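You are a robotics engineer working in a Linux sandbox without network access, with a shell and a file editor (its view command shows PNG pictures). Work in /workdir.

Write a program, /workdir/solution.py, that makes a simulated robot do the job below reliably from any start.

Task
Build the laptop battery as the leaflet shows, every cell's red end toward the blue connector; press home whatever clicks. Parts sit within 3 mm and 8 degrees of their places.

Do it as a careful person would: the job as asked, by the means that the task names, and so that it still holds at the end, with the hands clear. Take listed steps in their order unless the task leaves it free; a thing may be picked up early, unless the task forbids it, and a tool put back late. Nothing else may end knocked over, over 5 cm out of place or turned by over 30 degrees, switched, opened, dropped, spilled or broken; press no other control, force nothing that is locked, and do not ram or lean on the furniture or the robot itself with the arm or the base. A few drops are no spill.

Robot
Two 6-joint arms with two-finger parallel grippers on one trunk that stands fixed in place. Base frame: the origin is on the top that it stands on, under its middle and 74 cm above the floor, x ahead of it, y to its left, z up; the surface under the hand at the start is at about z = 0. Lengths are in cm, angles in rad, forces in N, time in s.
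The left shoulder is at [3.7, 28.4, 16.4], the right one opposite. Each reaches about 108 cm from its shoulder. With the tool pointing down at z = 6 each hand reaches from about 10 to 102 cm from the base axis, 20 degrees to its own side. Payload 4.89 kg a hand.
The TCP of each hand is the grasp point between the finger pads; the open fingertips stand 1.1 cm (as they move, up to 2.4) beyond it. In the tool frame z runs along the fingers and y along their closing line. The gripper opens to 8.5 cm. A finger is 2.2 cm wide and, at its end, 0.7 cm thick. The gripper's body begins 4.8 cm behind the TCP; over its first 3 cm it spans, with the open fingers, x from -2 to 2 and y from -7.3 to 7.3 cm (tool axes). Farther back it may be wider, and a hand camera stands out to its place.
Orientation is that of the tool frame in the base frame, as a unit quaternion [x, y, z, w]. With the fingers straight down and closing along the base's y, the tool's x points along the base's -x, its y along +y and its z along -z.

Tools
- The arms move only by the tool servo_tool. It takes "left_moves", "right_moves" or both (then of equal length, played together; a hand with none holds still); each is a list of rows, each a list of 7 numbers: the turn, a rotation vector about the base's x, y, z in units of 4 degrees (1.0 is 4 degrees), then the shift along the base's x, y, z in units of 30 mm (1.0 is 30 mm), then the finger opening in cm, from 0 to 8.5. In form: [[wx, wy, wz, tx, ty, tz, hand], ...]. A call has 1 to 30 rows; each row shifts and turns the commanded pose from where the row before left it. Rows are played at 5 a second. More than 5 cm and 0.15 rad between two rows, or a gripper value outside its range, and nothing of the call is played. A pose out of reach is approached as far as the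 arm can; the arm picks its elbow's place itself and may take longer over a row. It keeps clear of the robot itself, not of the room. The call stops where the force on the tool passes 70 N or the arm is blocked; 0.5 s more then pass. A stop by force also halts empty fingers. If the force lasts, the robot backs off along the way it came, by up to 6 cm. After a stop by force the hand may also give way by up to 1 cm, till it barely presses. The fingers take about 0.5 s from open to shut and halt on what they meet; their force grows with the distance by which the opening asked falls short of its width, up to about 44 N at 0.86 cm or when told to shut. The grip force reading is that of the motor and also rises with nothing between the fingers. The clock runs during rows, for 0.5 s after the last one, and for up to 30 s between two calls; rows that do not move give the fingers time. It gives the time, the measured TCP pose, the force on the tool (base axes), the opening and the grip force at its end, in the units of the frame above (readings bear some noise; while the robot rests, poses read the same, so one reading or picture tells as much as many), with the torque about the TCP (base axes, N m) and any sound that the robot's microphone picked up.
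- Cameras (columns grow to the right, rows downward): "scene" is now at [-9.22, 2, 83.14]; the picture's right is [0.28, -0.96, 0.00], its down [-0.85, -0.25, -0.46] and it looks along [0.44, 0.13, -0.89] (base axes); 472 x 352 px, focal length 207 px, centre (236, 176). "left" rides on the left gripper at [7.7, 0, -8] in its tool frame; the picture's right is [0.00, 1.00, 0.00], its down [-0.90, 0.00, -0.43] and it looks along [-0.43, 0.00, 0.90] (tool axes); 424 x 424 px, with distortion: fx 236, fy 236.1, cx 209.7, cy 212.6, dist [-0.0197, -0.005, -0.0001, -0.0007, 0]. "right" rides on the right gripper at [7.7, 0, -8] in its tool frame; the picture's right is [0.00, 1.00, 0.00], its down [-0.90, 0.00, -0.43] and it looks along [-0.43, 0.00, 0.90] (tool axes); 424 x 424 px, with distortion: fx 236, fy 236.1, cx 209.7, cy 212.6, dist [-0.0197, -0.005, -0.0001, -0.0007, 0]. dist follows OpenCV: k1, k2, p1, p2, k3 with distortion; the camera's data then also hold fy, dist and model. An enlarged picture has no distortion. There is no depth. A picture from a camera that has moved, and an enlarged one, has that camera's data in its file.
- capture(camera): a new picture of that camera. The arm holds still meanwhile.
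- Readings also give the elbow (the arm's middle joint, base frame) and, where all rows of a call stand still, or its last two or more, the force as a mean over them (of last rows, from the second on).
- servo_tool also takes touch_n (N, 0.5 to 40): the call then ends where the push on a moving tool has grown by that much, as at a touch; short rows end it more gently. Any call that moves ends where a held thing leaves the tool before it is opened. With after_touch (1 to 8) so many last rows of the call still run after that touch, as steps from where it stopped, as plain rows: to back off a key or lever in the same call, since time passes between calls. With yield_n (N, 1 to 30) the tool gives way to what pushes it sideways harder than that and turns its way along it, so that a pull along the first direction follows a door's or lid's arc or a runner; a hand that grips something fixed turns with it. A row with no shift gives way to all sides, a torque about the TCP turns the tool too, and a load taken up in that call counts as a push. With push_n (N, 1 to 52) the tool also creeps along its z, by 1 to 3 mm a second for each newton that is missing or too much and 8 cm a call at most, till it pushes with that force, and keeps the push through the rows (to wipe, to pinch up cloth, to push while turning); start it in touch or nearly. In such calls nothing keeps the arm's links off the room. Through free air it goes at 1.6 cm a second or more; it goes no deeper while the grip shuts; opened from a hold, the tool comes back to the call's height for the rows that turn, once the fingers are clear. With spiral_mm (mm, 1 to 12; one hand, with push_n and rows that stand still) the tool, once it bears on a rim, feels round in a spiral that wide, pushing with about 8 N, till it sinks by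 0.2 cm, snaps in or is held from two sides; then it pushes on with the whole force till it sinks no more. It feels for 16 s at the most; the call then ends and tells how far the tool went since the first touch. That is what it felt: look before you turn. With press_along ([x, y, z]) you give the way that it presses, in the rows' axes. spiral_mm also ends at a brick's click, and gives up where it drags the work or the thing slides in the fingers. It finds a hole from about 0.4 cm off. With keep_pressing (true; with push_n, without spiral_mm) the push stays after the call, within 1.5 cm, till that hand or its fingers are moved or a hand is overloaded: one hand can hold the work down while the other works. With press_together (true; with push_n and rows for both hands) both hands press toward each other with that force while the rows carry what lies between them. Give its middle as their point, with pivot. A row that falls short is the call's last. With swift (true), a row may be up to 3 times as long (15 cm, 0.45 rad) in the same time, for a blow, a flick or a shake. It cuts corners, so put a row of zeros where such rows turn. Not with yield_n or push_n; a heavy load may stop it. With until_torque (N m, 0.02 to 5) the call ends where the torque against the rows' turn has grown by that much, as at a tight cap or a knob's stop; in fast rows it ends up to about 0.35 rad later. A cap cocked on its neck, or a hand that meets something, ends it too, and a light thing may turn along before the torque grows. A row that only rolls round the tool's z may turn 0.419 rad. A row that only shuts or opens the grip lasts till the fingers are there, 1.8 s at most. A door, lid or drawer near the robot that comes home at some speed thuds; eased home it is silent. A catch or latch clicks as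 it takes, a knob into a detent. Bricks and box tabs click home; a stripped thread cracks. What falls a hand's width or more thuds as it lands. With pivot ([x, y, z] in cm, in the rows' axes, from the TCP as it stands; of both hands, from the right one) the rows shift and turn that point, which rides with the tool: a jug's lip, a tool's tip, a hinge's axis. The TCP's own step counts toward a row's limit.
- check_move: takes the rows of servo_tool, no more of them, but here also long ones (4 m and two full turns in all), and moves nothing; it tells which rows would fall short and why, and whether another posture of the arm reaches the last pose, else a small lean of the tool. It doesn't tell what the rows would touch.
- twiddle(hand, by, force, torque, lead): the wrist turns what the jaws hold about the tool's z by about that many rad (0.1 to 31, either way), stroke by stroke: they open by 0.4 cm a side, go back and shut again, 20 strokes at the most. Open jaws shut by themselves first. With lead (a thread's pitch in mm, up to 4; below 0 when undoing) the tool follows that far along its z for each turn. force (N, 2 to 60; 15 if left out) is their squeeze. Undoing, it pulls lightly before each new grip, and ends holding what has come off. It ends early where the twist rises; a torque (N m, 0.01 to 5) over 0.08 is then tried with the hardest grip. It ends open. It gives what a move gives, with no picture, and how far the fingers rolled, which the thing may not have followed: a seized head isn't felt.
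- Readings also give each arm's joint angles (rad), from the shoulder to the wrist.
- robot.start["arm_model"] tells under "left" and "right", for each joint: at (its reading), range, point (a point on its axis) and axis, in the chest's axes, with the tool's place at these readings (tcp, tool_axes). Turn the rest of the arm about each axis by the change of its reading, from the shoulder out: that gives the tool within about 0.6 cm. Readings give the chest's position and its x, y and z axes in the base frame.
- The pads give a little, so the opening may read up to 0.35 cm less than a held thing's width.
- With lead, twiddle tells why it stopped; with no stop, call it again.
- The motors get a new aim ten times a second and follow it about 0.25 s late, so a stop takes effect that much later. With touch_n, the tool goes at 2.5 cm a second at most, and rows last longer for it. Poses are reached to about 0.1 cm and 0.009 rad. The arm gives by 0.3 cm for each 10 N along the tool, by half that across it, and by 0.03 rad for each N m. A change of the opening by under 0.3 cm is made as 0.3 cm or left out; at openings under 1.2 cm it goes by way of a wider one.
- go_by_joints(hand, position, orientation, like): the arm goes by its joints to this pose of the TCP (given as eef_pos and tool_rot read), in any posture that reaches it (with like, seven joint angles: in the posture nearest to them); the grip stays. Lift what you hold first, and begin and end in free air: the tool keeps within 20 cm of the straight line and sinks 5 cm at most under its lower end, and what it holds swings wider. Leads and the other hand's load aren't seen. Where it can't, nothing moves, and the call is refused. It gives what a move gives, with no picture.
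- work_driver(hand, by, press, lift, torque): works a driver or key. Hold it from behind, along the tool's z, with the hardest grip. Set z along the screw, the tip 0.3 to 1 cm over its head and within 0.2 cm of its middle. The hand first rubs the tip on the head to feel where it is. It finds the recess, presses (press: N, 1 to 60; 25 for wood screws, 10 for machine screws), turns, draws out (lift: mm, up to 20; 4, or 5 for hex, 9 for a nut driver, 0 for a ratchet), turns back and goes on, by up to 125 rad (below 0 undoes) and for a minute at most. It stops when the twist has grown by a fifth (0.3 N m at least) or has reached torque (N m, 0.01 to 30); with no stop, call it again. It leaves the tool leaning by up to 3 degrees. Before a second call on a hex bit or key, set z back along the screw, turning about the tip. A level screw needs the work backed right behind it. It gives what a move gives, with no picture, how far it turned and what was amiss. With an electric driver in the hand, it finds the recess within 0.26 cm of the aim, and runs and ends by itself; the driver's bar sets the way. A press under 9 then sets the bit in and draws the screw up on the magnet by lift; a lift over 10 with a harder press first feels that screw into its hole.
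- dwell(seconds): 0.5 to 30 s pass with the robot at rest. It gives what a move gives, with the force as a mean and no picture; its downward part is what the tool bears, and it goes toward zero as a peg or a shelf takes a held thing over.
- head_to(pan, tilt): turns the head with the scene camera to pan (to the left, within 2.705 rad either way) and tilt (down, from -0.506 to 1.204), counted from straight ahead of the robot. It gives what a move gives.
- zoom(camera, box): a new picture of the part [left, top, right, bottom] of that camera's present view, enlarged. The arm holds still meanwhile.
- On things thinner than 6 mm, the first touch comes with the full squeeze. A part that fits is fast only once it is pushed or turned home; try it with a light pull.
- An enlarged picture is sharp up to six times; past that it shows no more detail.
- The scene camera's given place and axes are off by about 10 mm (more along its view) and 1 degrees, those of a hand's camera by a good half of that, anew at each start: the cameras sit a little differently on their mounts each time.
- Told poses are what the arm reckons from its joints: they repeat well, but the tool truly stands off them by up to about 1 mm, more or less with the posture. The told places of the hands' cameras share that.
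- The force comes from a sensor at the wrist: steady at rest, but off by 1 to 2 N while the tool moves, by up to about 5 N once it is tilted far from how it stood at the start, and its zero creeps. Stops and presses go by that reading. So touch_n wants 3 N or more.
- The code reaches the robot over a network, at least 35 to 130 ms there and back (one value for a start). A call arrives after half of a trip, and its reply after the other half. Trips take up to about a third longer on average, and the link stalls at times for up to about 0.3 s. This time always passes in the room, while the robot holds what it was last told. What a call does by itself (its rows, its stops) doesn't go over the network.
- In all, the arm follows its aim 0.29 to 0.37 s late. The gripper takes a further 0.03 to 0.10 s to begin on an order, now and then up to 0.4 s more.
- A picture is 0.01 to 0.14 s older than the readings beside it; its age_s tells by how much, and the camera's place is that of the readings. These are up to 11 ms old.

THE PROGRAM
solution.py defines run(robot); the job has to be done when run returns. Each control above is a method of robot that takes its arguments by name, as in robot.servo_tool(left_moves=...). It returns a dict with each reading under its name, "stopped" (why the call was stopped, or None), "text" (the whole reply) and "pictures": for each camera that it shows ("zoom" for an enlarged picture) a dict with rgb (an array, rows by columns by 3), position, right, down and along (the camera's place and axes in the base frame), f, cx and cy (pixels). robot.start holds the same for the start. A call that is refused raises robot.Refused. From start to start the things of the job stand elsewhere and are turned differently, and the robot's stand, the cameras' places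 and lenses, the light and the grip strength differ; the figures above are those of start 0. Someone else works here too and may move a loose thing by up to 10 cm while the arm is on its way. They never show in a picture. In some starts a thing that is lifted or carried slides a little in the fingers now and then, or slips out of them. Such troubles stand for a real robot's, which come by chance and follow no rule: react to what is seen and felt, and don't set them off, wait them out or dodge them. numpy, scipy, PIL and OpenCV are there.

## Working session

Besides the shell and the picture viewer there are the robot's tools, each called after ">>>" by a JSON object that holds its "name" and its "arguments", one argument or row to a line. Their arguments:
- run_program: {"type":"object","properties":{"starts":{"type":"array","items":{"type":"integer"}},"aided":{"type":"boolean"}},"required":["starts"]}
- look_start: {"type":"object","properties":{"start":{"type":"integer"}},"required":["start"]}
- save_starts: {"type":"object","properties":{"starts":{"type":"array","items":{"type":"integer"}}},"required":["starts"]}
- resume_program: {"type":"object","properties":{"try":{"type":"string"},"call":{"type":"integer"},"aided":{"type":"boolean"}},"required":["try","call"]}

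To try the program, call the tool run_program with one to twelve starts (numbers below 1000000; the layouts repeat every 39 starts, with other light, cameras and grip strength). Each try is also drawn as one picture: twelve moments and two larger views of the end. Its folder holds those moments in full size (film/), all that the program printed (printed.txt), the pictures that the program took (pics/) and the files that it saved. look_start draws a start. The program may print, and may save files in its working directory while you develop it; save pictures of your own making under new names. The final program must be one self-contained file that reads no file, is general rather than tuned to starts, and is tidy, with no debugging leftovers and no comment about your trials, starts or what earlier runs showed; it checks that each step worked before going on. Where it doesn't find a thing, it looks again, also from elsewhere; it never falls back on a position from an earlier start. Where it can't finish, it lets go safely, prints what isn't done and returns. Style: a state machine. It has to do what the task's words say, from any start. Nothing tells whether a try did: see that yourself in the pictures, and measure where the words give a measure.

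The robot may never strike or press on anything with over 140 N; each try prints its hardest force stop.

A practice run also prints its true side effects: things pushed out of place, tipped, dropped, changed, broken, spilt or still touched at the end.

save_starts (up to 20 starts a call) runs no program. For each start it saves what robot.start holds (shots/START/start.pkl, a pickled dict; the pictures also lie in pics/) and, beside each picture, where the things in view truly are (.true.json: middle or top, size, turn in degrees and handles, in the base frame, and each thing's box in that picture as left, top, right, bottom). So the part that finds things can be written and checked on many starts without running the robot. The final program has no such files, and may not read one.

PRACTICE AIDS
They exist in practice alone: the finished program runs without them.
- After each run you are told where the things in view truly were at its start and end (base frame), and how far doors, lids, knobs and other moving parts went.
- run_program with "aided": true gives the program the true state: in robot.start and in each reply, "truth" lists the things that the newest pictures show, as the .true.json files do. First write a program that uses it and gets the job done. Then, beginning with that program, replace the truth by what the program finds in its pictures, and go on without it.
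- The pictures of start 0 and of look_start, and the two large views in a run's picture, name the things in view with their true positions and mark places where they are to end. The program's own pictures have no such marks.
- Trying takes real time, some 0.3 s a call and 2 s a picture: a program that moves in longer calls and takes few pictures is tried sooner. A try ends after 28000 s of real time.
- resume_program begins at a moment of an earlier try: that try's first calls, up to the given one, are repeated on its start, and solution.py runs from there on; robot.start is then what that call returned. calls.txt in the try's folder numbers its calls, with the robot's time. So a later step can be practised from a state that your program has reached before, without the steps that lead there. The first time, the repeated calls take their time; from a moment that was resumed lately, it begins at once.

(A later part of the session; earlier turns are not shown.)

```bash
cd /workdir && cat src/e_parts.py
```

```text
# ---------------------------------------------------------------- the parts
# A part's own axes are the shell's axes once it is in its place.

class Grip:
    """A way to hold a part, and what that is for: to "fit" it, to "move", to "roll" it over or to "pass" it on."""

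    def __init__(self, kind, part_pose, purpose, cost, pad_end, approach, closing, landing=None):
        self.kind, self.part_pose, self.purpose, self.cost = kind, part_pose, purpose, cost
        self.width = 2 * kind.extent(closing)
        hand = Pose(pad_end - fingertip(self.width) * approach, np.column_stack([np.cross(closing, approach), closing, approach]))
        self.held = hand.inverse()                                      # the part's pose in the tool's frame
        self.landing = -part_pose.R[2] if landing is None else landing  # its own way that is down when it is put aside
        self.flush = pad_end @ approach > kind.boundary(approach)       # whether the fingertips reach past its underside
        self.grounded = False                                           # and have to be felt down onto what bears it
        self.opening = self.stops = None

    def tool_at(self, part_pose):
        return part_pose @ self.held.inverse()

    @property
    def tool(self):
        return self.tool_at(self.part_pose)


def lowest_axis(pose):
    """The own axis of a pose, with its sign, that points most nearly down."""
    index = np.argmax(np.abs(pose.R[2]))
    return -np.sign(pose.R[2, index]) * np.eye(3)[index]


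def laid_flat(pose):
    """The pose turned the least so that one of its own axes points straight down."""
    down = pose.R @ lowest_axis(pose)
    return pose.turned(turn(np.cross(down, -UP) + 1e-9, angle_between(down, -UP)), pose.p)


def top_up(pose):
    """Of the poses of a part whose top and bottom are alike, the one with its z the higher."""
    return pose if pose.R[2, 2] >= 0 else pose @ spin(X, 180)


def toward_robot(direction):
    return bearing(-direction if direction[0] > 0 else direction)


class Kind:
    """What all parts of one kind have in common."""

    name, size, tint = "", None, ""
    closing = Y                 # the own axis along which the fingers close to put it in
    depth = 0.6                 # how far the fingertips then reach below its top
    leans, shifts = (0,), (0,)  # how the hand may lean about the closing line for that, and stand off its middle
    slacks = (1.1, 0.6)         # how much wider than the part the fingers open to reach for it
    release = 0.5               # and to let go of it in the shell
    twins = (0, 180)            # turns about its z after which it looks the same
    entry = 1.3                 # height over its seat at which it can first meet something
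    caught = 0.28               # if it stops higher than this over its seat, it has missed its place
    gentle = 4                  # the force with which it is felt in
    steps = vec(0.09, 0.09, 2)  # the steps along, across and round in which its place is felt for
    snaps = False               # whether it has to be pressed home
    play = None                 # how far along and across it may be seen off its seat, if that has to be looked at
    press_points = (0,)         # where along its x the fingertips press or feel its top
    field, leeway = 8.0, 180    # the span of a close picture, and how far a side view may swing
    free = vec(0.6, 0.6, 0.5, 6, 6, 10)

    def __init__(self):
        self.points = skin(np.outer(self.size, (-0.5, 0.5)), 0.8)

    # shape

    def solid(self, pose):
        return Solid(pose, self.size)

    def extent(self, direction):
        """How far the part reaches from its middle in one of its own directions."""
        return np.abs(direction) @ self.size / 2

    def boundary(self, direction):
        """How far it is from its middle to its surface in one of its own directions."""
        return np.min(self.size / 2 / np.maximum(np.abs(direction), 1e-6))

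    def turned_by(self, pose, seat):
        return pose.degrees_from(seat)

    # seeing it

    def outlines(self, view, pose):
        """Convex pieces of the model: own points, the tint that sets it off, and whether it has more or less of it."""
        return [(corners(self.size), self.tint, 1)]

    def spot(self, view, bench):
        """Rough poses of the parts of this kind that a picture shows."""
        return []

    def measure(self, pose, views, reach=0.6):
        return fit(self, pose, views, self.free, reach=reach)

    def sides(self, pose):
        """The ways, as azimuths, from which it is looked at besides from above."""
        return (180,)

    def candidates(self, pose, views, bench):
        """Poses near the given one that may be the part's, each with how well the views bear it out."""
        starts = [pose] + [spotted for spotted in self.spot(views[0], bench) if 0.3 < spotted.cm_from(pose) < 5]
        return [self.measure(start.raised(rise), views, 0.9) for start in starts
                for rise in ((0, 1, -1) if bench.over_shell(start.p, 2) else (0,))]

    def named(self, pose, views):
        """Of the poses that have the same outline, the one that the part is to be known by."""
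        return pose

    def recognise(self, part, views, bench):
        """The part's pose, and how well the views bear that out."""
        fits = [bench.lay(self, views, *result) for result in self.candidates(part.pose, views, bench)]
        fits = [(pose, support) for pose, support in fits if not bench.accounted_for(self, pose, but=part)]
        pose, support = max(fits, key=lambda result: result[1] + 0.1 * (laid_flat(result[0]).degrees_from(result[0]) < 1),
                            default=(part.pose, 0.0))
        return self.named(pose, views), support

    # holding it

    def holds(self, pose, purpose, cost, closing, down, reach, leans=(0,), shifts=(0,)):
        """Grips that close along one own direction and come along another, till the fingertips are reach past the middle."""
        for sign, lean, shift in product((1, -1), leans, shifts):
            pad_end = down * (reach - PAD_HALF * abs(np.sin(np.radians(lean)))) + shift * np.cross(closing, down)
            yield Grip(self, pose, purpose, cost + abs(lean) / 12 + abs(shift), pad_end, turn(closing, lean) @ down, sign * closing)

    def fitting_grips(self, pose, place):
        reach = (place.depth or self.depth) - self.size[2] / 2
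        return self.holds(pose, "fit", 0, self.closing, -UP, reach, self.leans, self.shifts)

    def righting_grips(self, pose):
        """Grips for a part that does not lie as it is to go in."""
        return []

    def moving_grips(self, pose):
        for closing in np.eye(3):
            if abs(closing @ pose.R[2]) < 0.6 and 2 * self.extent(closing) < 7.5:
                down = square_to(-pose.R[2], closing)
                half = self.boundary(down)
                if half < 0.3:
                    yield from self.holds(pose, "move", 10, closing, down, half + 0.1, (0,), (0, 0.6, -0.6, 1.5, -1.5))
                else:
                    yield from self.holds(pose, "move", 10, closing, down, min(1.1 - half, half - 0.12), (0, 15, -15, 30, -30), (0, 0.6, -0.6))

    def grips(self, pose, place):
        return [*self.fitting_grips(pose, place), *self.righting_grips(pose), *self.moving_grips(pose)]

    def passing_grips(self, pose, shifts):
        """For a slab that lies flat: grips across its top and bottom edges, from which the other hand can take it."""
        down = -pose.R[2]
        if max(abs(down[2]), abs(down[np.argmax(self.size)])) > 0.35:
            return []
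        return self.holds(pose, "pass", 3, square_to(UP, down), down, self.boundary(down) + 0.1, (0,), shifts)


class Plate(Kind):
    name, size, tint = "contact plate", vec(0.12, 4.6, 1.8), "bright"
    leans, slacks, entry, caught, press_points, leeway = (0, 12, -12), (1.0, 0.6), 1.2, 0.55, (), 60
    play, DOMES = (0.55, 0.3), 1.1

    def solid(self, pose):
        return Solid(pose, (0.25, 4.6, 1.8))

    def extent(self, direction):
        return max(super().extent(direction), 0.125)

    def domes(self, side):
        return [np.vstack([ring((side * x, y, 0), r, Y, UP, 16) for x, r in ((0.06, 0.44), (0.125, 0.22))])
                for y in (-self.DOMES, self.DOMES)]

    def outlines(self, view, pose):
        facing = unit(pose.local(view.camera.p))
        pieces = []
        if pose.R[2, 2] > 0.7 and facing[2] > 0.3:
            pieces.append((corners(self.size * (1, 1, 0), (0, 0, 0.9)), "bright", 1))
        if abs(facing[0]) > 0.22:
            pieces += [(dome, "gold", 1) for dome in self.domes(np.sign(facing[0]))] + [(corners(self.size), "bright", 0)]
        return pieces

    def dome_pairs(self, view, z, slack):
        domes = [middle for middle, area, _ in view.blobs(view.tint("gold") > 0.3, z) if 0.08 < area < 1.0]
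        return [(a, b) for i, a in enumerate(domes) for b in domes[:i] if abs(np.linalg.norm(a - b) - 2 * self.DOMES) < slack]

    def spot(self, view, bench):
        for a, b in self.dome_pairs(view, bench.top + 0.8, 0.33):
            yield Pose((a + b) / 2, axes(square_to(view.camera.p - a, unit(a - b)), UP))
        for _, _, outline in view.blobs(view.tint("pale") > 1.8, bench.top + 1.8):
            middle, length, width, heading = rectangle(outline)
            if abs(length - self.size[1]) < 0.5 and width < 0.45 and bench.over_shell(middle):
                yield flat_pose(middle - 0.9 * UP, heading - 90)

    def sides(self, pose):
        front = bearing(pose.R[:, 0] * np.sign(pose.R[2, 0] + 0.3) + 1e-3 * pose.R[:, 2])
        return front - 35, front + 35

    def candidates(self, pose, views, bench):
        if bench.over_shell(pose.p):
            standing, support = fit(STANDING_PLATE, flat_pose(pose.p, bearing(pose.R[:, 1]) - 90), views, vec(0.6, 0.6, 0.6, 8, 0.1, 10), pose.R)
            yield standing, support - 0.25
        pairs = [min(self.dome_pairs(view, pose.p[2], 0.6), key=lambda pair: np.linalg.norm(sum(pair) / 2 - pose.p), default=None)
                 for view in views[-2:]]
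        if None in pairs:
            return
        first, second = pairs
        second = second if (first[1] - first[0]) @ (second[1] - second[0]) > 0 else second[::-1]
        domes, gaps = triangulate(views[-2], views[-2].project(first), views[-1], views[-1].project(second))
        if gaps.max() > 0.3 or np.linalg.norm(domes.mean(axis=0) - pose.p) > 4:
            return
        along = unit(domes[1] - domes[0])
        for tip in range(-75, 91, 15):
            start = Pose(domes.mean(axis=0), axes(np.cross(along, UP), square_to(UP, along)) @ turn(Y, tip))
            start = start.shifted(-0.09 * np.sign(start.local(views[-1].camera.p)[0]) * start.R[:, 0])
            if start.p[2] - self.extent(start.R[2]) > bench.ground(start.p) - 0.35:
                yield fit(self, start, views, vec(0.1, 0.1, 0.1, 2, 8, 2), start.R, 0.2)

    def named(self, pose, views):
        pose = top_up(pose)
        return pose if pose.local(views[-1].camera.p)[0] > 0 else pose @ spin(UP, 180)

    def righting_grips(self, pose):
        return self.passing_grips(pose, (0, 0.4, -0.4))


class StandingPlate(Plate):
    """A plate as it shows in the shell, which its faces mirror: its top and, end-on, what of its end is over the rim."""

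    def outlines(self, view, pose):
        facing = unit(pose.local(view.camera.p))[1]
        top = corners(self.size * (1, 1, 0), (0, 0, 0.9))
        end = corners((self.size[0], 0, 1.0), (0, np.sign(facing) * self.size[1] / 2, 0.4))
        return [(piece, "bright", 1) for piece in ((top, end) if abs(facing) > 0.55 else (top,))]

    def measure(self, pose, views, reach=0.2):
        starts = [pose @ Pose((shift, 0, 0), turn(Y, lean)) for shift in (0, 0.18, -0.18) for lean in (0, 9, -9)]
        return max((fit(self, start, views, vec(0.2, 0.05, 0.05, 0.5, 10, 3), pose.R, reach) for start in starts),
                   key=lambda result: result[1])


class Cell(Kind):
    name, size, tint = "cell", vec(6.5, 1.8, 1.8), "cell"
    depth, leans, shifts, twins, entry, caught, field = 1.2, (0, 10, -10), (0, 0.4, -0.4), (0,), 2.1, 1.3, 10.0
    free = vec(0.8, 0.8, 0.6, 8, 8, 12)
    ROLLS = (0, 15, -15, 28, -28)

    def solid(self, pose):
        return Solid(pose, self.size, cylinder=True)

    def extent(self, direction):
        return 3.25 * abs(direction[0]) + 0.9 * np.hypot(*direction[1:])

    def turned_by(self, pose, seat):
        return angle_between(pose.R[:, 0], seat.R[:, 0])

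    def outlines(self, view, pose):
        def tube(*xs):
            return np.vstack([ring((x, 0, 0), 0.89, Y, UP) for x in xs])
        return [(tube(-3.25, 3.16), "cell", 1), (tube(2.2, 3.16), "red", 1)]

    def measure(self, pose, views, reach=0.6):
        pose, support = super().measure(pose, views, reach)
        return Pose(pose.p, axes(pose.R[:, 0], square_to(UP, pose.R[:, 0]))), support

    def spot(self, view, bench):
        body = np.array([(-x, y, 0) for x in np.linspace(1, 5.6, 10) for y in (-0.6, 0, 0.6)])
        for band, area, _ in view.blobs(view.tint("red") > 0.5, bench.top + 0.9):
            if 0.7 < area < 7:
                band = bench.settle(view, band, 0.9)
                green = np.array([view.sample(view.tint("green"), view.project(flat_pose(band, yaw)(body))).mean()
                                  for yaw in range(0, 360, 4)])
                peaks = [i for i in np.flatnonzero(green > 0.6) if np.argmax(np.roll(green, 5 - i)[:11]) == 5]
                fits = [self.measure(flat_pose(band, 4 * i) @ Pose((-2.7, 0, 0)), [view], 0.9) for i in peaks]
                pose, support = max(fits, key=lambda result: result[1], default=(None, 0.0))
                if support > 0.35:
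                    yield pose

    def fitting_grips(self, pose, place):
        for roll in self.ROLLS:
            yield from self.holds(pose @ spin(X, roll), "fit", abs(roll) / 12, Y, -UP, self.depth - 0.9, self.leans, self.shifts)

    def moving_grips(self, pose):
        for roll in self.ROLLS:
            yield from self.holds(pose @ spin(X, roll), "move", 10 + abs(roll) / 12, Y, -UP, 0.45,
                                  (0, 20, -20, 32, -32, 42, -42), (0, 1.4, -1.4))
        yield from self.holds(pose, "move", 16, X, -UP, 0.4, (0, 20, -20))
        yield from self.holds(pose, "move", 18, Y, -UP, 0.08, (0,), (0, 1.4, -1.4))


class Box(Kind):
    """A part that is a plain box of one colour, and may lie on any of its faces."""

    free = vec(0.5, 0.5, 0.6, 15, 15, 15)
    FACES = (np.eye(3), turn(X, 90), turn(Y, 90))
    TIPS = [np.eye(3)] + [turn(axis, degrees) for axis in (X, Y) for degrees in (22, -22, 45, -45)]
    ROLL = 78

    def patches(self, view, z):
        """The patches of a close picture that may be this part, as View.blobs gives them."""
        least = 0.4 * np.prod(np.sort(self.size)[:2])
        return [blob for blob in view.blobs(view.mask(self.tint, 0.5, cv2.MORPH_CLOSE, 9), z) if blob[1] > least]

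    def candidates(self, pose, views, bench):
        yield self.measure(pose, views, 0.6)
        patches = [min(self.patches(view, pose.p[2]), key=lambda patch: np.linalg.norm(patch[0] - pose.p), default=None) for view in views]
        if None in patches:
            return
        shapes = [view.project(patch[2]).astype(np.float32) for view, patch in zip(views, patches)]
        middles = [vec(m["m10"], m["m01"])[None] / max(m["m00"], 1e-6) for m in map(cv2.moments, shapes)]
        middle = np.mean([triangulate(views[i - 1], middles[i - 1], views[i], middles[i])[0][0] for i in range(len(views))], axis=0)
        if not np.linalg.norm(middle - pose.p) < 4:
            return
        heading, body = rectangle(patches[0][2])[3], bevelled(self.size, 0.06)

        def overlap(guess):
            total = 0
            for view, shape in zip(views, shapes):
                hull = cv2.convexHull(view.project(guess(body)).astype(np.float32))
                both = cv2.intersectConvexConvex(hull, shape)[0]
                total += both / (cv2.contourArea(hull) + cv2.contourArea(shape) - both)
            return total

        guesses = [max((Pose(middle, turn(UP, heading + yaw) @ tip @ face) for yaw in range(0, 360, 10)), key=overlap)
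                   for tip in self.TIPS for face in self.FACES]
        for guess in guesses[:3] + sorted(guesses[3:], key=overlap)[-3:]:
            yield self.measure(guess, views, 0.25 + 0.05 * max(self.size))

    def named(self, pose, views):
        return top_up(pose)

    def righting_grips(self, pose):
        down = lowest_axis(pose)
        side = np.eye(3)[np.argmin(self.size[:2])]
        for aim in (side, -side) if down[2] > 0.5 else () if down[2] < -0.5 else (-UP,):
            closing = np.cross(down, aim)
            landing = turn(closing, self.ROLL) @ down
            for rank, lean in enumerate((35, 43, 28)):
                approach = turn(closing, lean) @ down
                pad = np.cross(approach, closing) * PAD_HALF
                lowest = (self.extent(down) - 0.12 - abs(pad @ down), self.extent(landing) - abs(pad @ landing), 0)
                pad_end = np.linalg.solve(np.array([down, landing, closing]), lowest)
                for sign in (1, -1):
                    yield Grip(self, pose, "roll", 3 + rank, pad_end, approach, sign * closing, landing)


class Block(Box):
    """A small box that goes in with its marked face up."""

    field, slacks, gentle, snaps = 6.0, (0.9, 0.5), 10, True

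    def outlines(self, view, pose):
        return [(bevelled(self.size, 0.06), self.tint, 1)]

    def spot(self, view, bench):
        small, middling, large = np.sort(self.size)
        for middle, area, outline in view.blobs(view.mask(self.tint, 0.4), bench.top + small / 2):
            _, length, width, heading = rectangle(outline)
            if 0.2 < area / (middling * large) < 2.6 and width > 0.75 * small and length < 1.7 * np.linalg.norm(self.size):
                yield flat_pose(bench.settle(view, middle, small / 2), heading)

    def sides(self, pose):
        return 140, 220

    def marked(self, view, pixels):
        """Which of the pixels have the colour of its mark."""
        raise NotImplementedError

    def marking(self, view, pose):
        """The share of its top face that shows the mark; None if that face is not in plain view."""
        face = pose([(x, y, self.size[2] / 2) for x in np.linspace(-0.42, 0.42, 15) * self.size[0]
                     for y in np.linspace(-0.42, 0.42, 25) * self.size[1]])
        pixels = view.project(face)
        if unit(view.camera.p - pose.p) @ pose.R[:, 2] < 0.25 or not view.inside(pixels).all():
            return None
        own = view.sample(view.tint(self.tint), pixels) > 0.5
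        marked = self.marked(view, pixels) & ~own
        return marked.mean() if own.mean() > 0.3 and (own | marked).mean() > 0.7 else None

    def orient(self, pose, views):
        """The pose with its z out of the marked face; None if neither end face shows."""
        ends = (pose, pose @ spin(X, 180))
        shares = [max((s for s in (self.marking(view, end) for view in views) if s is not None), default=None) for end in ends]
        if shares[0] is None and shares[1] is None:
            return None
        return ends[int(np.argmax([0.04 if share is None else share for share in shares]))]

    def named(self, pose, views):
        return self.orient(pose, views) or pose


class Fuse(Block):
    name, size, tint = "thermal fuse", vec(1.2, 0.7, 1.4), "gold"
    depth, shifts, entry = 0.5, (0, 0.3, -0.3), 0.9

    def marked(self, view, pixels):
        return view.sample(view.saturation, pixels) < 0.4


class Connector(Block):
    name, size, tint = "connector", vec(1.2, 2.4, 2.2), "blue"
    depth, shifts, entry = 0.6, (0, 0.3, -0.3), 1.1

    def marked(self, view, pixels):
        return view.sample(view.rgb[..., 0] - 0.9 * view.rgb[..., 2], pixels) > 0


class Circuit(Box):
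    name, size, tint = "protection board", vec(12.0, 0.3, 1.9), "circuit"
    depth, slacks, release, entry, caught, press_points, field, leeway = 0.45, (1.0,), 0.36, 1.6, 0.7, (-4, 4), 15.0, 60
    steps, play = vec(0.03, 0.1, 0.7), (0.24, 0.3)
    free = vec(0.8, 0.8, 0.4, 10, 10, 6)

    def outlines(self, view, pose):
        points, facing = corners(self.size), unit(pose.local(view.camera.p))
        if abs(facing[1]) < 0.2:
            points[points[:, 2] * facing[2] < 0, 0] *= 0.85
        return [(points, self.tint, 1)]

    def patches(self, view, z):
        for level in (0.25, 0.55, 0.75, 0.9):
            for blob in view.blobs(view.mask(self.tint, level, pixels=2), z):
                _, length, width, _ = rectangle(blob[2])
                if 10.5 < length < 14.5 and width < 2.9:
                    yield blob

    def spot(self, view, bench):
        for _, _, outline in self.patches(view, bench.top + 0.95):
            middle, _, _, heading = rectangle(outline)
            yield flat_pose(bench.settle(view, middle, 0.95), heading)

    def sides(self, pose):
        return (toward_robot(np.cross(pose.R[:, 0], UP)),)

    def righting_grips(self, pose):
        return self.passing_grips(pose, (3.2, -3.2, 4.2, -4.2, 5, -5))

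    def moving_grips(self, pose):
        yield from super().moving_grips(pose)
        down = square_to(-pose.R[2], X)
        yield from self.holds(pose, "move", 12, np.cross(X, down), down, self.extent(down) - 0.12, (0,), (0, 2, -2, 4, -4))


class Clamp(Box):
    name, size, tint = "cell clamp", vec(1.6, 3.4, 0.4), "bright"
    closing, depth, release, entry, gentle, snaps, field = X, 0.45, 0.6, 0.7, 8, True, 6.0

    def outlines(self, view, pose):
        facing = unit(pose.local(view.camera.p))[2]
        hole = [(ring((0, 0, 0.2 * np.sign(facing)), 0.16, X, Y, 12), "bright", -1)] if abs(facing) > 0.4 else []
        return [(corners(self.size), "bright", 1)] + hole

    def patches(self, view, z):
        for level in (1.22, 1.6, 2.2):
            for blob in view.blobs(view.mask("pale", level, pixels=max(2, int(0.22 * view.scale(view.at_height(vec(212, 212), z))))), z):
                _, length, width, _ = rectangle(blob[2])
                if 1.3 < length < 4.6 and 0.3 < width < 2.4 and blob[1] > 0.72 * length * width:
                    yield blob

    def spot(self, view, bench):
        for _, _, outline in self.patches(view, bench.top + 1.1):
            middle, length, width, heading = rectangle(outline)
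            if 2.9 < length < 4.2 and 1.2 < width < 2.2:
                yield flat_pose(bench.settle(view, middle, 1.1) - 0.1 * UP, wrap(heading, 180) - 90)


class Cover(Kind):
    name, size, tint = "upper shell", vec(24.18, 5.6, 1.7), "dark"
    depth, slacks, release, twins, entry, caught, field, leeway = 1.1, (1.4, 0.8), 1.0, (0,), 1.9, 0.32, 29.0, 60
    gentle, snaps, press_points = 8, True, (0, -8, 8)
    steps = vec(0.12, 0.08, 0.35)
    free = vec(0.8, 0.8, 0.6, 6, 6, 5)
    LABEL_SIZE, LABEL_MIDDLE = vec(14.5, 4.03, 0), vec(-1.8, 0, 0.85)

    def outlines(self, view, pose):
        return [(corners(self.size), "dark", 1), (corners(self.LABEL_SIZE, self.LABEL_MIDDLE), "dark", -1)]

    def spot(self, view, bench):
        light = (view.value > 0.38 * np.percentile(view.value, 85)) & (view.saturation < 0.35)
        light = cv2.morphologyEx(light.astype(np.uint8), cv2.MORPH_OPEN, np.ones((2, 2))) > 0
        long_end = [(x, y, 0.85) for x in (9.2, 9.8) for y in (-2, -1, 0, 1, 2)]
        for _, area, outline in view.blobs(light, bench.top + 1.7):
            middle, length, width, heading = rectangle(outline)
            if abs(length - self.LABEL_SIZE[0]) < 1.8 and abs(width - self.LABEL_SIZE[1]) < 0.8 and area > 0.6 * length * width:
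                poses = [flat_pose(bench.settle(view, middle, 1.7), heading + flip) @ Pose(-self.LABEL_MIDDLE) for flip in (0, 180)]
                pose = min(poses, key=lambda pose: view.sample(view.value, view.project(pose(long_end))).mean())
                pose, support = self.measure(pose, [view], 0.9)
                if support > 0.35:
                    yield pose

    def sides(self, pose):
        return (toward_robot(pose.R[:, 1]),)

    def moving_grips(self, pose):
        for reach in (0.25, -0.2):
            yield from self.holds(pose, "move", 10 - 4 * reach, Y, -UP, reach, (0, 15, -15), (0, 3, -3))


PLATE, CELL, FUSE, CONNECTOR, CIRCUIT, CLAMP, COVER = LOOSE_KINDS = (
    Plate(), Cell(), Fuse(), Connector(), Circuit(), Clamp(), Cover())
STANDING_PLATE = StandingPlate()


class Place:
    """One place in the shell that a part is to take."""

    def __init__(self, kind, middle, depth=None, upright=()):
        self.kind, self.seat = kind, Pose(middle)
        self.depth = depth              # of the grip, where the shell leaves less room than usual
        self.upright = list(upright)    # the places of the plates that are to be seen upright before this one is filled
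        self.filled, self.tries, self.corrections = False, 0, 0
        self.snaps_before = 0           # how many snaps had been heard when it was begun

    def __str__(self):
        return "%s at (%.1f, %.1f) cm from the shell's middle" % (self.kind.name, *self.seat.p[:2])


def leaflet_steps():
    """The places in the leaflet's order."""
    plates = [Place(PLATE, (slot, MIDDLE_RIB, 1.1), depth=0.38 if slot == SLOTS[0] else None) for slot in SLOTS]
    cells = [Place(CELL, (bay, row, 1.1), upright=plates if (bay, row) == (BAYS[0], ROWS[0]) else ()) for row in ROWS for bay in BAYS]
    return [*plates, *cells,
            Place(FUSE, (10.88, -1.595, 1.4), upright=plates[3:]), Place(CONNECTOR, (10.88, 0.635, 1.5)),
            Place(CIRCUIT, (BAYS[1], 2.305, 1.15), upright=plates[1:3]),
            *(Place(CLAMP, (peg, MIDDLE_RIB, 2.23)) for peg in PEGS),
            Place(COVER, (0, 0, 1.85), upright=plates[::3])]


class Part:
    """A loose part that has been seen."""

    def __init__(self, kind, pose):
        self.kind, self.pose = kind, pose
        self.failures = 0
        self.proven = False     # whether it has been recognised from close by
        self.doubted = None     # its pose when it last seemed to have moved
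        self.pressed = False    # whether it has been pressed where it lies now
```

```bash
cd /workdir && cat src/f_bench.py; sed -n 1,330p src/g_task.py
```

```text
# ---------------------------------------------------------------- what is known of the bench

class Bench:
    """The job board with all that stands on it and round it."""

    # The holders that stand on the job board, as (middle, size) in the shell's frame.
    HOLDERS = ([((u, -6.5, 0.4), (1.3, 1.0, 0.8)) for u in (17.5, 21.3, 25.1, 28.9)]
               + [((u, -8.0, 0.4), (0.9, 1.6, 0.8)) for u in (-3.6, 3.6)]
               + [((u, 1.7, 0.4), (1.0, 2.0, 0.8)) for u in (18.0, 23.2, 28.4)])
    # Flat stretches of the board where a part can be put down, in the same frame.
    CLEARINGS = ([(u, v) for u in (21, 25, 17.5, 29) for v in (8, 10.5)] + [(u, v) for u in (-19, -24, -29) for v in (9, 11)]
                 + [(u, -10) for u in (11, -11, 0, 20)] + [(u, 9.5) for u in (0, 7, -7)])

    def __init__(self, shell):
        self.board = self.shell = shell
        self.sighted = False    # whether the shell has been measured since it was last touched
        self.places = leaflet_steps()
        self.parts, self.clutter, self.rejected = [], [], []
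        self.leaflet = leaflet_pose(shell((2, 15.5, -1)), bearing(shell.R[:, 0]))
        self.leaflet_width = 64

    # where things are

    @property
    def top(self):
        return self.board.p[2]

    def over_board(self, p):
        return np.all(np.abs(self.board.local(p) - BOARD_MIDDLE)[:2] < BOARD_SIZE[:2] / 2)

    def over_shell(self, p, margin=0.0):
        return np.all(np.abs(self.shell.local(p))[:2] < SHELL_SIZE[:2] / 2 + margin)

    def ground(self, p):
        return self.top - (0 if self.over_board(p) else BOARD_SIZE[2])

    def settle(self, view, point, height):
        """The spot along the line of sight to point that lies height over the shell, the board or the table."""
        on_shell, on_board, on_table = (view.at_height(view.project(point), self.top + rise + height) for rise in (1, 0, -BOARD_SIZE[2]))
        return on_shell if self.over_shell(on_shell) else on_board if self.over_board(on_board) else on_table

    def lay(self, kind, views, pose, support):
        """The pose made to rest flat on the board, the table or a holder, if the views bear that out as well."""
        flat = laid_flat(pose)
        if flat.degrees_from(pose) < 13 and not self.over_shell(pose.p):
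            for ground in (self.top, self.top - BOARD_SIZE[2], self.top + 0.8)[:3 if kind is CLAMP else 2]:
                rise = ground + kind.extent(lowest_axis(pose)) - pose.p[2]
                if abs(rise) < 0.35:
                    resting, backing = fit(kind, flat.raised(rise), views, LEVEL, reach=0.3)
                    if backing > support - 0.15:
                        return resting, backing
        return pose, support

    def seats(self, place):
        """The poses, alike to look at, in which a part fills the place."""
        return [self.shell @ place.seat @ spin(UP, twin) for twin in place.kind.twins]

    def place_of(self, part):
        """The open place that a part has got into, and its seat there; or (None, None)."""
        for place in self.places:
            if place.kind is part.kind and not place.filled:
                for seat in self.seats(place):
                    off = np.abs(seat.local(part.pose.p))
                    if np.all(off < (0.5, 0.35, part.kind.caught + 0.15)) and part.kind.turned_by(part.pose, seat) < 16:
                        return place, seat
        return None, None

    # what the arms keep clear of

    def floor(self):
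        return [Solid(self.board @ Pose((0, 0, -6)), (300, 300, 10)), Solid(self.board @ Pose(BOARD_MIDDLE), BOARD_SIZE)]

    def leaflet_solids(self):
        sheet = vec(self.leaflet_width, LEAFLET_SIZE[1], 3)
        stand = flat_pose(self.leaflet.p, bearing(self.leaflet.R[:, 0]))
        return [Solid(self.leaflet @ Pose((0, sheet[1] / 2, -1.5)), sheet),
                Solid(stand @ Pose((0, 10.5, 0)), (self.leaflet_width, 20, 1))]

    def fitted(self, kinds=LOOSE_KINDS, without=None):
        return [place.kind.solid(self.seats(place)[0]) for place in self.places
                if place.filled and place.kind in kinds and place is not without]

    def battery(self, without=None):
        return ([Solid(self.shell.raised(0.6), (*SHELL_SIZE[:2], 1.2))] + self.fitted(without=without)
                + [Solid(self.shell @ Pose((peg, MIDDLE_RIB, 1.2)), (0.6, 0.4, 2.5)) for peg in PEGS])

    def things(self, without=None):
        """All that stands on the floor, but for one part or one filled place."""
        brackets = [Solid(self.board @ Pose((u * 11.9, v * 2.6, 0.25)), (2.2, 2.2, 0.5)) for u, v in product((-1, 1), repeat=2)]
        holders = [Solid(self.board @ Pose(middle), size) for middle, size in self.HOLDERS]
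        loose = [part.kind.solid(part.pose) for part in self.parts if part is not without]
        return self.leaflet_solids() + self.clutter + brackets + holders + self.battery(without) + loose

    def hidden(self, eye, point):
        """Whether the leaflet stands between an eye and a point."""
        return self.leaflet_solids()[0].distance(np.linspace(eye, point, 60)).min() < 0

    # the loose parts

    def wanted(self, kind):
        """How many parts of a kind are still to be found."""
        return sum(place.kind is kind and not place.filled for place in self.places) - sum(part.kind is kind for part in self.parts)

    def neighbours(self, part):
        return [other for other in self.parts if other is not part and other.kind.solid(other.pose).distance(part.pose.p)[0] < 4]

    def accounted_for(self, kind, pose, but=None):
        """Whether something seen at pose is a thing that is known already, other than the part given."""
        lookalikes = {FUSE: (PLATE, CONNECTOR), CLAMP: (COVER,)}.get(kind, ())
        others = [part for part in self.parts if part is not but]
        known = self.fitted((kind, *lookalikes)) + [part.kind.solid(part.pose) for part in others if part.kind in lookalikes]
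        near = 1.4 if but is None else min(1.4, but.pose.cm_from(pose))
        return (any(solid.distance(pose.p)[0] < 0.3 for solid in known)
                or any(solid.distance(pose.p)[0] < -0.5 for solid in self.clutter)
                or any(part.kind is kind and part.pose.cm_from(pose) < near for part in others))

    def take_in(self, view):
        """Adds the loose parts and the cloth that a picture shows."""
        for _, area, outline in view.blobs(view.tint("orange") > 0.5, self.top + 1):
            middle, length, width, heading = rectangle(outline)
            if area > 25 and width > 3:
                self.clutter.append(Solid(flat_pose(middle, heading), (length + 1, width + 1, 9)))
        for kind in (COVER, *LOOSE_KINDS[:-1]):
            if all(place.filled for place in self.places if place.kind is kind):
                continue
            for pose in kind.spot(view, self):
                plain = view.inside(view.project(pose.p), 8) and not self.hidden(view.camera.p, pose.p)
                rejected = any(part.kind is kind and part.pose.cm_from(pose) < 1 for part in self.rejected)
                if plain and not rejected and not self.accounted_for(kind, pose):
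                    self.parts.append(Part(kind, pose))

    def update(self, part, pose):
        """Notes where a part has been recognised, and strikes off what was only another sighting of it."""
        part.pose, part.proven = pose, True
        self.parts = [other for other in self.parts if other is part or other.kind is not part.kind or other.pose.cm_from(pose) > 1]

    def strike_off(self, part):
        self.parts.remove(part)
        if not part.proven:
            self.rejected.append(part)


# ---------------------------------------------------------------- the job

HOVER = 3.5
LANE = 5.3


def viewpoint(target, distance, zenith, azimuth, off):
    """The hand whose camera sees target from that way, off degrees from the line of the fingers."""
    rotation = turn(UP, azimuth + 180) @ turn(Y, off - zenith) @ DOWN
    sight = rotation @ vec(-np.sin(np.radians(off)), 0, np.cos(np.radians(off)))
    return Pose(target - distance * sight - rotation @ CAMERA.p, rotation)


def backed_off(tool, distance):
    """The hand drawn back from a grip: upward, within the plane of the pads."""
    return tool.shifted(distance * square_to(UP, tool.R[:, 1]))


def shut_tips(point, across):
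    """The hand that stands with its shut fingertips on a point, their breadth along across."""
    return Pose(point + UP * fingertip(0), axes(across, -UP))


class Crew:
    """Both arms at the bench: how they get about, look at things and handle them."""

    def __init__(self, robot):
        self.arms = self.left, self.right = Arm(robot, "left"), Arm(robot, "right")
        self.bases = [Solid(Pose(arm.base * (1, 1, 0), turn(Y, 90)), (44, 16, 16), cylinder=True) for arm in self.arms]
        self.bench = None
        self.arm = self.part = self.place = None    # the arm at work, its part, and the place that is being filled

    def other(self, arm):
        return self.right if arm is self.left else self.left

    def things(self, arm, without=None):
        """What the arm has to keep clear of, the floor aside."""
        other = self.other(arm)
        hand = [] if other.station else hand_solids(other.pose, other.width)
        return self.bench.things(self.part if arm.grip else without) + hand

    def solids(self, arm):
        return self.bench.floor() + self.things(arm)

    # getting about

    def go(self, arm, goal, opening=OPEN):
        stops = arm.route(goal, self.solids(arm), opening)
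        if stops is None:
            raise Trouble("no free way for the %s arm" % arm.name)
        arm.move(*stops, opening=opening)

    def post(self, arm, middle):
        """Where a hand waits, with a view of its half of the bench."""
        return Pose((36, middle + (27 if arm is self.left else -35), 42), turn(Y, 8) @ DOWN)

    def to_post(self, arm):
        if arm.station != "post":
            self.go(arm, self.post(arm, self.bench.board.p[1]))
            arm.station = "post"

    def make_way(self, arm, target):
        """Puts the other arm where it leaves room for this one to work at target: at its post, or else overhead."""
        other = self.other(arm)
        wanted = "overhead" if other.side * (target[1] - self.bench.board.p[1]) > 14 else "post"
        if arm.station == "overhead":
            self.to_post(other)
            self.to_post(arm)
        if other.station == wanted or other.station and arm.grip:
            return
        if other.station == "overhead":
            self.to_post(arm)
        self.to_post(other)
        if wanted == "overhead":
            self.to_post(arm)
            self.go(other, other.posed(vec(25, 14 * other.side, 62), -UP, 0))
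            other.station = "overhead"

    def low_route(self, arm, goal, by_lane=False, then=()):
        """A way for the held part that keeps low, and off the shell if asked, so that little comes of it if it slips."""
        shell = self.bench.shell
        here, there = (shell.local(tool(arm.grip.held.p)) for tool in (arm.aim, goal))
        bends = []
        if by_lane and not self.bench.over_shell(arm.part_pose.p):
            lane = LANE if here[1] > 3 else -LANE
            bends = [(np.clip(here[0], -15.5, 15.5), lane), (there[0], lane)]
        ways = []
        for gap in (3.4, 4.2):
            height = max(there[2], gap + arm.grip.kind.extent((goal @ arm.grip.held).R[2]))
            over = [goal.shifted(shell.R @ (vec(u, v, height) - there)) for u, v in (*bends, there[:2])]
            ways.append([arm.aim.raised(max(0, height - here[2])), *over, goal])
        return arm.route(goal, self.solids(arm), then=then, ways=ways)

    # looking

    def look(self, arm, target, distance=19, zenith=6, azimuth=180, leeway=180, apart=()):
        """Brings the camera to where it sees target from about that way, and from another than the views of apart do."""
        options = [(abs(swing) / 45 + (far - 1) * 5 + abs(off - zenith) / 10 + abs(steeper) / 8,
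                    viewpoint(target, distance * far, zenith + steeper, azimuth + swing, off))
                   for far, swing, steeper, off in product((1, 1.4, 2), range(-150, 181, 30), (0, 14, -12), (6, 22, 38))
                   if abs(swing) <= leeway and zenith + steeper >= 0]
        solids, asked = self.solids(arm), 0
        for _, goal in sorted(options, key=lambda option: option[0]):
            eye = goal(CAMERA.p)
            alike = any(angle_between(eye - target, view.camera.p - target) < 22 for view in apart)
            if asked > 24 or alike or goal.p[0] < 12 or self.bench.hidden(eye, target):
                continue
            if arm.clearance(goal, OPEN, solids + self.bases, arm.load) > 1.2:
                asked += 1
                stops = arm.route(goal, solids)
                if stops:
                    arm.move(*stops, opening=OPEN)
                    return True
        return False

    def sight_shell(self, arm):
        """Measures from above its ends where the shell lies now; it can slide a little between its brackets."""
        bench = self.bench
        if bench.sighted:
            return
        self.make_way(arm, bench.shell.p)
        views = []
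        for end in sorted(bench.shell([(-10, 0, 1), (10, 0, 1)]), key=lambda end: np.linalg.norm(end - arm.aim.p)):
            if not self.look(arm, end, 19, 3, bearing(-bench.board.R[:, 1]), 60):
                raise Trouble("no view of the shell")
            view = arm.snap(end, 12)
            view.hide(bench.fitted(), 0.12)
            view.hide([part.kind.solid(arm.part_pose if arm.grip and part is self.part else part.pose) for part in bench.parts], 0.12)
            views.append(view)
        shell = measure_shell(views, bench.shell)
        if shell is None:
            raise Trouble("the shell is not where it was")
        bench.shell, bench.sighted = shell, True

    def look_closely(self):
        """Views of the part from above and from its sides; none if the arm can't get there."""
        arm, part, kind = self.arm, self.part, self.part.kind
        twist, views = (-15, 0, 15)[self.place.tries % 3], []
        for zenith, azimuth, leeway in [(6, 180, 180)] + [(35, side + twist, kind.leeway) for side in kind.sides(part.pose)]:
            if not self.look(arm, part.pose.p, max(19, 0.85 * kind.field), zenith, azimuth, leeway, views):
                return []
            views.append(arm.snap(part.pose.p, kind.field + (2 if part.proven else 4)))
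        return views

    def find_mark(self, pose, views):
        """The pose of the fuse or the connector with its z out of the marked face, for which it looks at the ends."""
        arm, kind = self.arm, self.part.kind
        for sign in sorted((1, -1), key=lambda s: s * pose.R[0, 2]):
            if kind.orient(pose, views) is None and self.look(arm, pose.p, 19, 38, bearing(sign * pose.R[:, 2]), 30):
                views.append(arm.snap(pose.p, kind.field))
        return kind.named(pose, views)

    # taking hold and letting go

    def seat_for(self, grip):
        """Of the seat's poses that look alike, the one that suits the grip best, and what speaks against it; or None."""
        arm, bench, options = self.arm, self.bench, []
        for seat in bench.seats(self.place):
            tool = grip.tool_at(seat)
            if arm.clearance(tool.raised(0.3), grip.width + 1, bench.floor() + bench.leaflet_solids()) > 0.2:
                room = arm.clearance(tool, grip.width, bench.fitted((PLATE,)))
                options.append((seat, abs(arm.roll(tool)) / 240 + 4 * max(0, 0.45 - room)))
        return min(options, key=lambda option: option[1], default=None)

    def make_room(self, grip, floor, things):
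        """Sets how wide the fingers open for a grip, and gives the room that they then have; 0 if they have none."""
        arm = self.arm
        for slack in grip.kind.slacks:
            grip.opening = min(OPEN, grip.width + slack)
            grip.grounded = grip.flush and arm.clearance(grip.tool, grip.opening, floor + things) < 0.08
            tool = grip.tool.raised(0.3 * grip.grounded)
            if min(arm.clearance(tool, opening, floor) for opening in (grip.width, grip.opening)) < 0.05:
                continue
            room = min(arm.clearance(backed_off(tool, rise), grip.opening, things) for rise in (0, 1, HOVER))
            if room > 0.08:
                return min(room, 0.5) - (grip.kind.slacks[0] - slack) / 8
        return 0

    def plan_grip(self, grips, without, passed_over=0):
        """The best of the grips that has room and is in reach, with the way to it; or None."""
        arm = self.arm
        floor, things = self.bench.floor(), self.things(arm, without) + self.bases
        options = []
        for cost, grip in sorted(((g.cost + abs(arm.roll(g.tool)) / 120, g) for g in grips), key=lambda option: option[0]):
            if len(options) > 16 or grip.tool.R[2, 2] > -0.62:
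                continue
            if grip.purpose == "fit" and without is self.part:
                choice = self.seat_for(grip)
                if choice is None:
                    continue
                cost += choice[1]
            room = self.make_room(grip, floor, things)
            if room:
                options.append((cost - 3 * room, grip))
        options.sort(key=lambda option: option[0])
        first = min(passed_over, len(options) // 2)
        for _, grip in options[first:] + options[:first]:
            hover = backed_off(grip.tool, HOVER)
            grip.stops = arm.route(hover, self.solids(arm), grip.opening, then=[grip.tool, grip.tool.raised(HOVER)])
            if grip.stops:
                return grip
        return None

    def aim_again(self, grip):
        """Corrects the grip by a look from just above the part, which somebody may also have moved meanwhile."""
        arm, part, kind = self.arm, self.part, self.part.kind
        pose, support = fit(kind, part.pose, [arm.snap(part.pose.p, kind.field)], vec(0.15, 0.15, 0.01, 0.1, 0.1, 3), reach=0.35)
        if support < 0.3 or pose.cm_from(part.pose) > 0.3:
            if part.doubted is None or part.doubted.cm_from(part.pose) > 0.2:
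                part.doubted = part.pose
                raise Trouble("the %s seems to have moved" % kind.name)
            return
        if kind.size[0] > 10:
            pose = pose.shifted(-part.pose.local(pose.p)[0] * pose.R[:, 0])
        grip.part_pose, part.pose = pose @ part.pose.inverse() @ grip.part_pose, pose

    def take(self, grip):
        """Comes down from over the part, shuts the fingers on it, and notes where it sits in them."""
        arm, kind = self.arm, grip.kind
        arm.move(backed_off(grip.tool, 2.2), step=1.0)
        if grip.grounded:
            touched = arm.feel(grip.tool.raised(-0.25), 4, fast_for=1.5)
        else:
            touched = arm.feel(grip.tool, 5, step=0.25, fast_for=1.0)
        if touched and arm.pose.p[2] - grip.tool.p[2] > (0.4 if grip.grounded else 0.2):
            raise Trouble("the fingers met something on the way to the %s" % kind.name)
        middle = arm.pose.local(grip.part_pose.p) * (1, 0, 1)
        if touched and grip.grounded:
            middle[2] = fingertip(grip.width) - kind.boundary(grip.part_pose.R[2])
            arm.play([arm.aim.raised(-0.06)])
        arm.set_fingers(0)
        if not arm.has(grip):
            raise Trouble("the fingers missed the %s" % kind.name)
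        grip.held = Pose(middle, grip.held.R)

    def check_hold(self):
        """Sees whether the part has slid down in the fingers."""
        arm, grip = self.arm, self.arm.grip
        if not arm.has(grip):
            raise Trouble("the %s is no longer in the fingers" % grip.kind.name)
        views = [arm.snap(arm.part_pose.p, max(grip.kind.field, 9))]
        _, as_taken = fit(grip.kind, arm.part_pose, views, vec(0.03, 0.02, 0.03, 0.3, 1, 0.3), arm.pose.R, 0.15)
        pose, support = fit(grip.kind, arm.part_pose, views, vec(0.03, 0.02, 0.4, 0.3, 3, 0.3), arm.pose.R, 0.5)
        if support > max(0.4, as_taken + 0.12):
            grip.held = arm.pose.inverse() @ pose

    def let_go(self, arm, opening):
        arm.grip = None
        arm.set_fingers(opening)
        arm.move(backed_off(arm.aim, 1.0), step=0.35)
        arm.move(backed_off(arm.aim, HOVER), step=1.5)

    def put_down(self, arm, fall):
        """Lowers the held part, by fall at the most, onto what is under it and leaves it there."""
        arm.feel(arm.aim.raised(-fall), 4, fast_for=fall - 1.1)
        arm.move(arm.aim.raised(0.08))
        self.part.pose = arm.part_pose
        self.let_go(arm, arm.grip.opening)

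    def note_fall(self, pose):
        """Expects the part, which has left the fingers at pose, to lie below that."""
        bench, part = self.bench, self.part
        rest = bench.top + 0.6 if bench.over_shell(pose.p) else bench.ground(pose.p)
        part.pose, part.proven, part.pressed = pose.raised(min(0, rest + min(part.kind.size) / 2 - pose.p[2])), False, False
        bench.sighted = bench.sighted and not bench.over_shell(pose.p, 5)

    # fitting

    def feel_in(self, seat):
        """Lowers the part at and round its seat, going on from wherever it got lower, till it sinks in; False if never."""
        arm, bench, kind = self.arm, self.bench, self.place.kind
        battery, opening = bench.battery(), arm.grip.width + kind.release
        drop = next(d for d in np.arange(0, 1.3, 0.05) if d > 1.1 or arm.clearance(arm.grip.tool_at(seat.raised(d)), opening, battery) > -0.03)
        drop = drop if drop > 0.18 and not kind.snaps else -0.1 - 0.04 * kind.gentle

        def gap_at(spot):
            along, across, around = spot * kind.steps
            goal = arm.grip.tool_at(seat.shifted(bench.shell.R @ vec(along, across, 0)) @ spin(UP, around))
            over = goal.raised(kind.entry + 0.1)
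            arm.move(arm.aim.raised(np.clip(over.p[2] - arm.aim.p[2], 0, 0.5)), over, step=0.7)
            arm.settle()
            if arm.feel(goal.raised(drop), kind.gentle):
                arm.play([arm.aim.raised(0.03)])
            return arm.pose.p[2] - goal.p[2]

        nudges = sorted(product(range(-3, 4), range(-3, 4), (0, 1, -1)), key=lambda n: np.linalg.norm(n * vec(1.1, 1, 1.9)))
        gaps, centre = {}, (0, 0, 0)
        while len(gaps) < 23:
            spot = next(spot for spot in (tuple(np.add(centre, nudge)) for nudge in nudges) if spot not in gaps)
            gaps[spot] = gap_at(spot)
            if self.snapped or gaps[spot] < max(kind.caught, drop + 0.15):
                return True
            if gaps[spot] < gaps[centre] - 0.12:
                centre = spot
        lowest = min(gaps, key=gaps.get)
        sunk = kind.snaps and gaps[lowest] < min(np.median(list(gaps.values())) - 0.15, kind.caught + 0.3)
        return sunk and gap_at(lowest) < gaps[lowest] + 0.08

    @property
    def snapped(self):
        """Whether a catch has been heard to take for the place that is being filled."""
        return self.place.kind.snaps and self.left.snaps + self.right.snaps > self.place.snaps_before

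    def height_under(self, tips):
        """How much higher than expected the shut fingertips meet the part."""
        self.arm.feel(tips.raised(-0.7), 5, fast_for=self.arm.aim.p[2] - tips.p[2] - 0.8)
        return self.arm.pose.p[2] - tips.p[2]


class Assembly(Crew):
    """The state machine.  Each state is a method that returns the name of the next state."""

    TRIES, SETBACKS = 16, 80
    CALIBRATION_VIEWS = ((90, 36, 24, 18, 0), (90, -8, 19, 12, 0), (0, 4, 22, 12, -8), (0, 2, 32, 12, 0), (0, 4, 22, 12, 8),
                         (-90, -8, 19, 12, 0), (-90, 36, 24, 18, 0))

    def __init__(self, robot):
        super().__init__(robot)
        self.troubles = (Trouble, robot.Refused, ArithmeticError, ValueError, RuntimeError, cv2.error)
        self.setbacks = 0
        self.grip = None        # the grip that is planned
        self.lost = None        # where a part was last expected in vain
        self.heights = []       # how much too high the part that was put in last stands, at each point felt

    def run(self):
        state = "survey"
        while state != "end":
            try:
```

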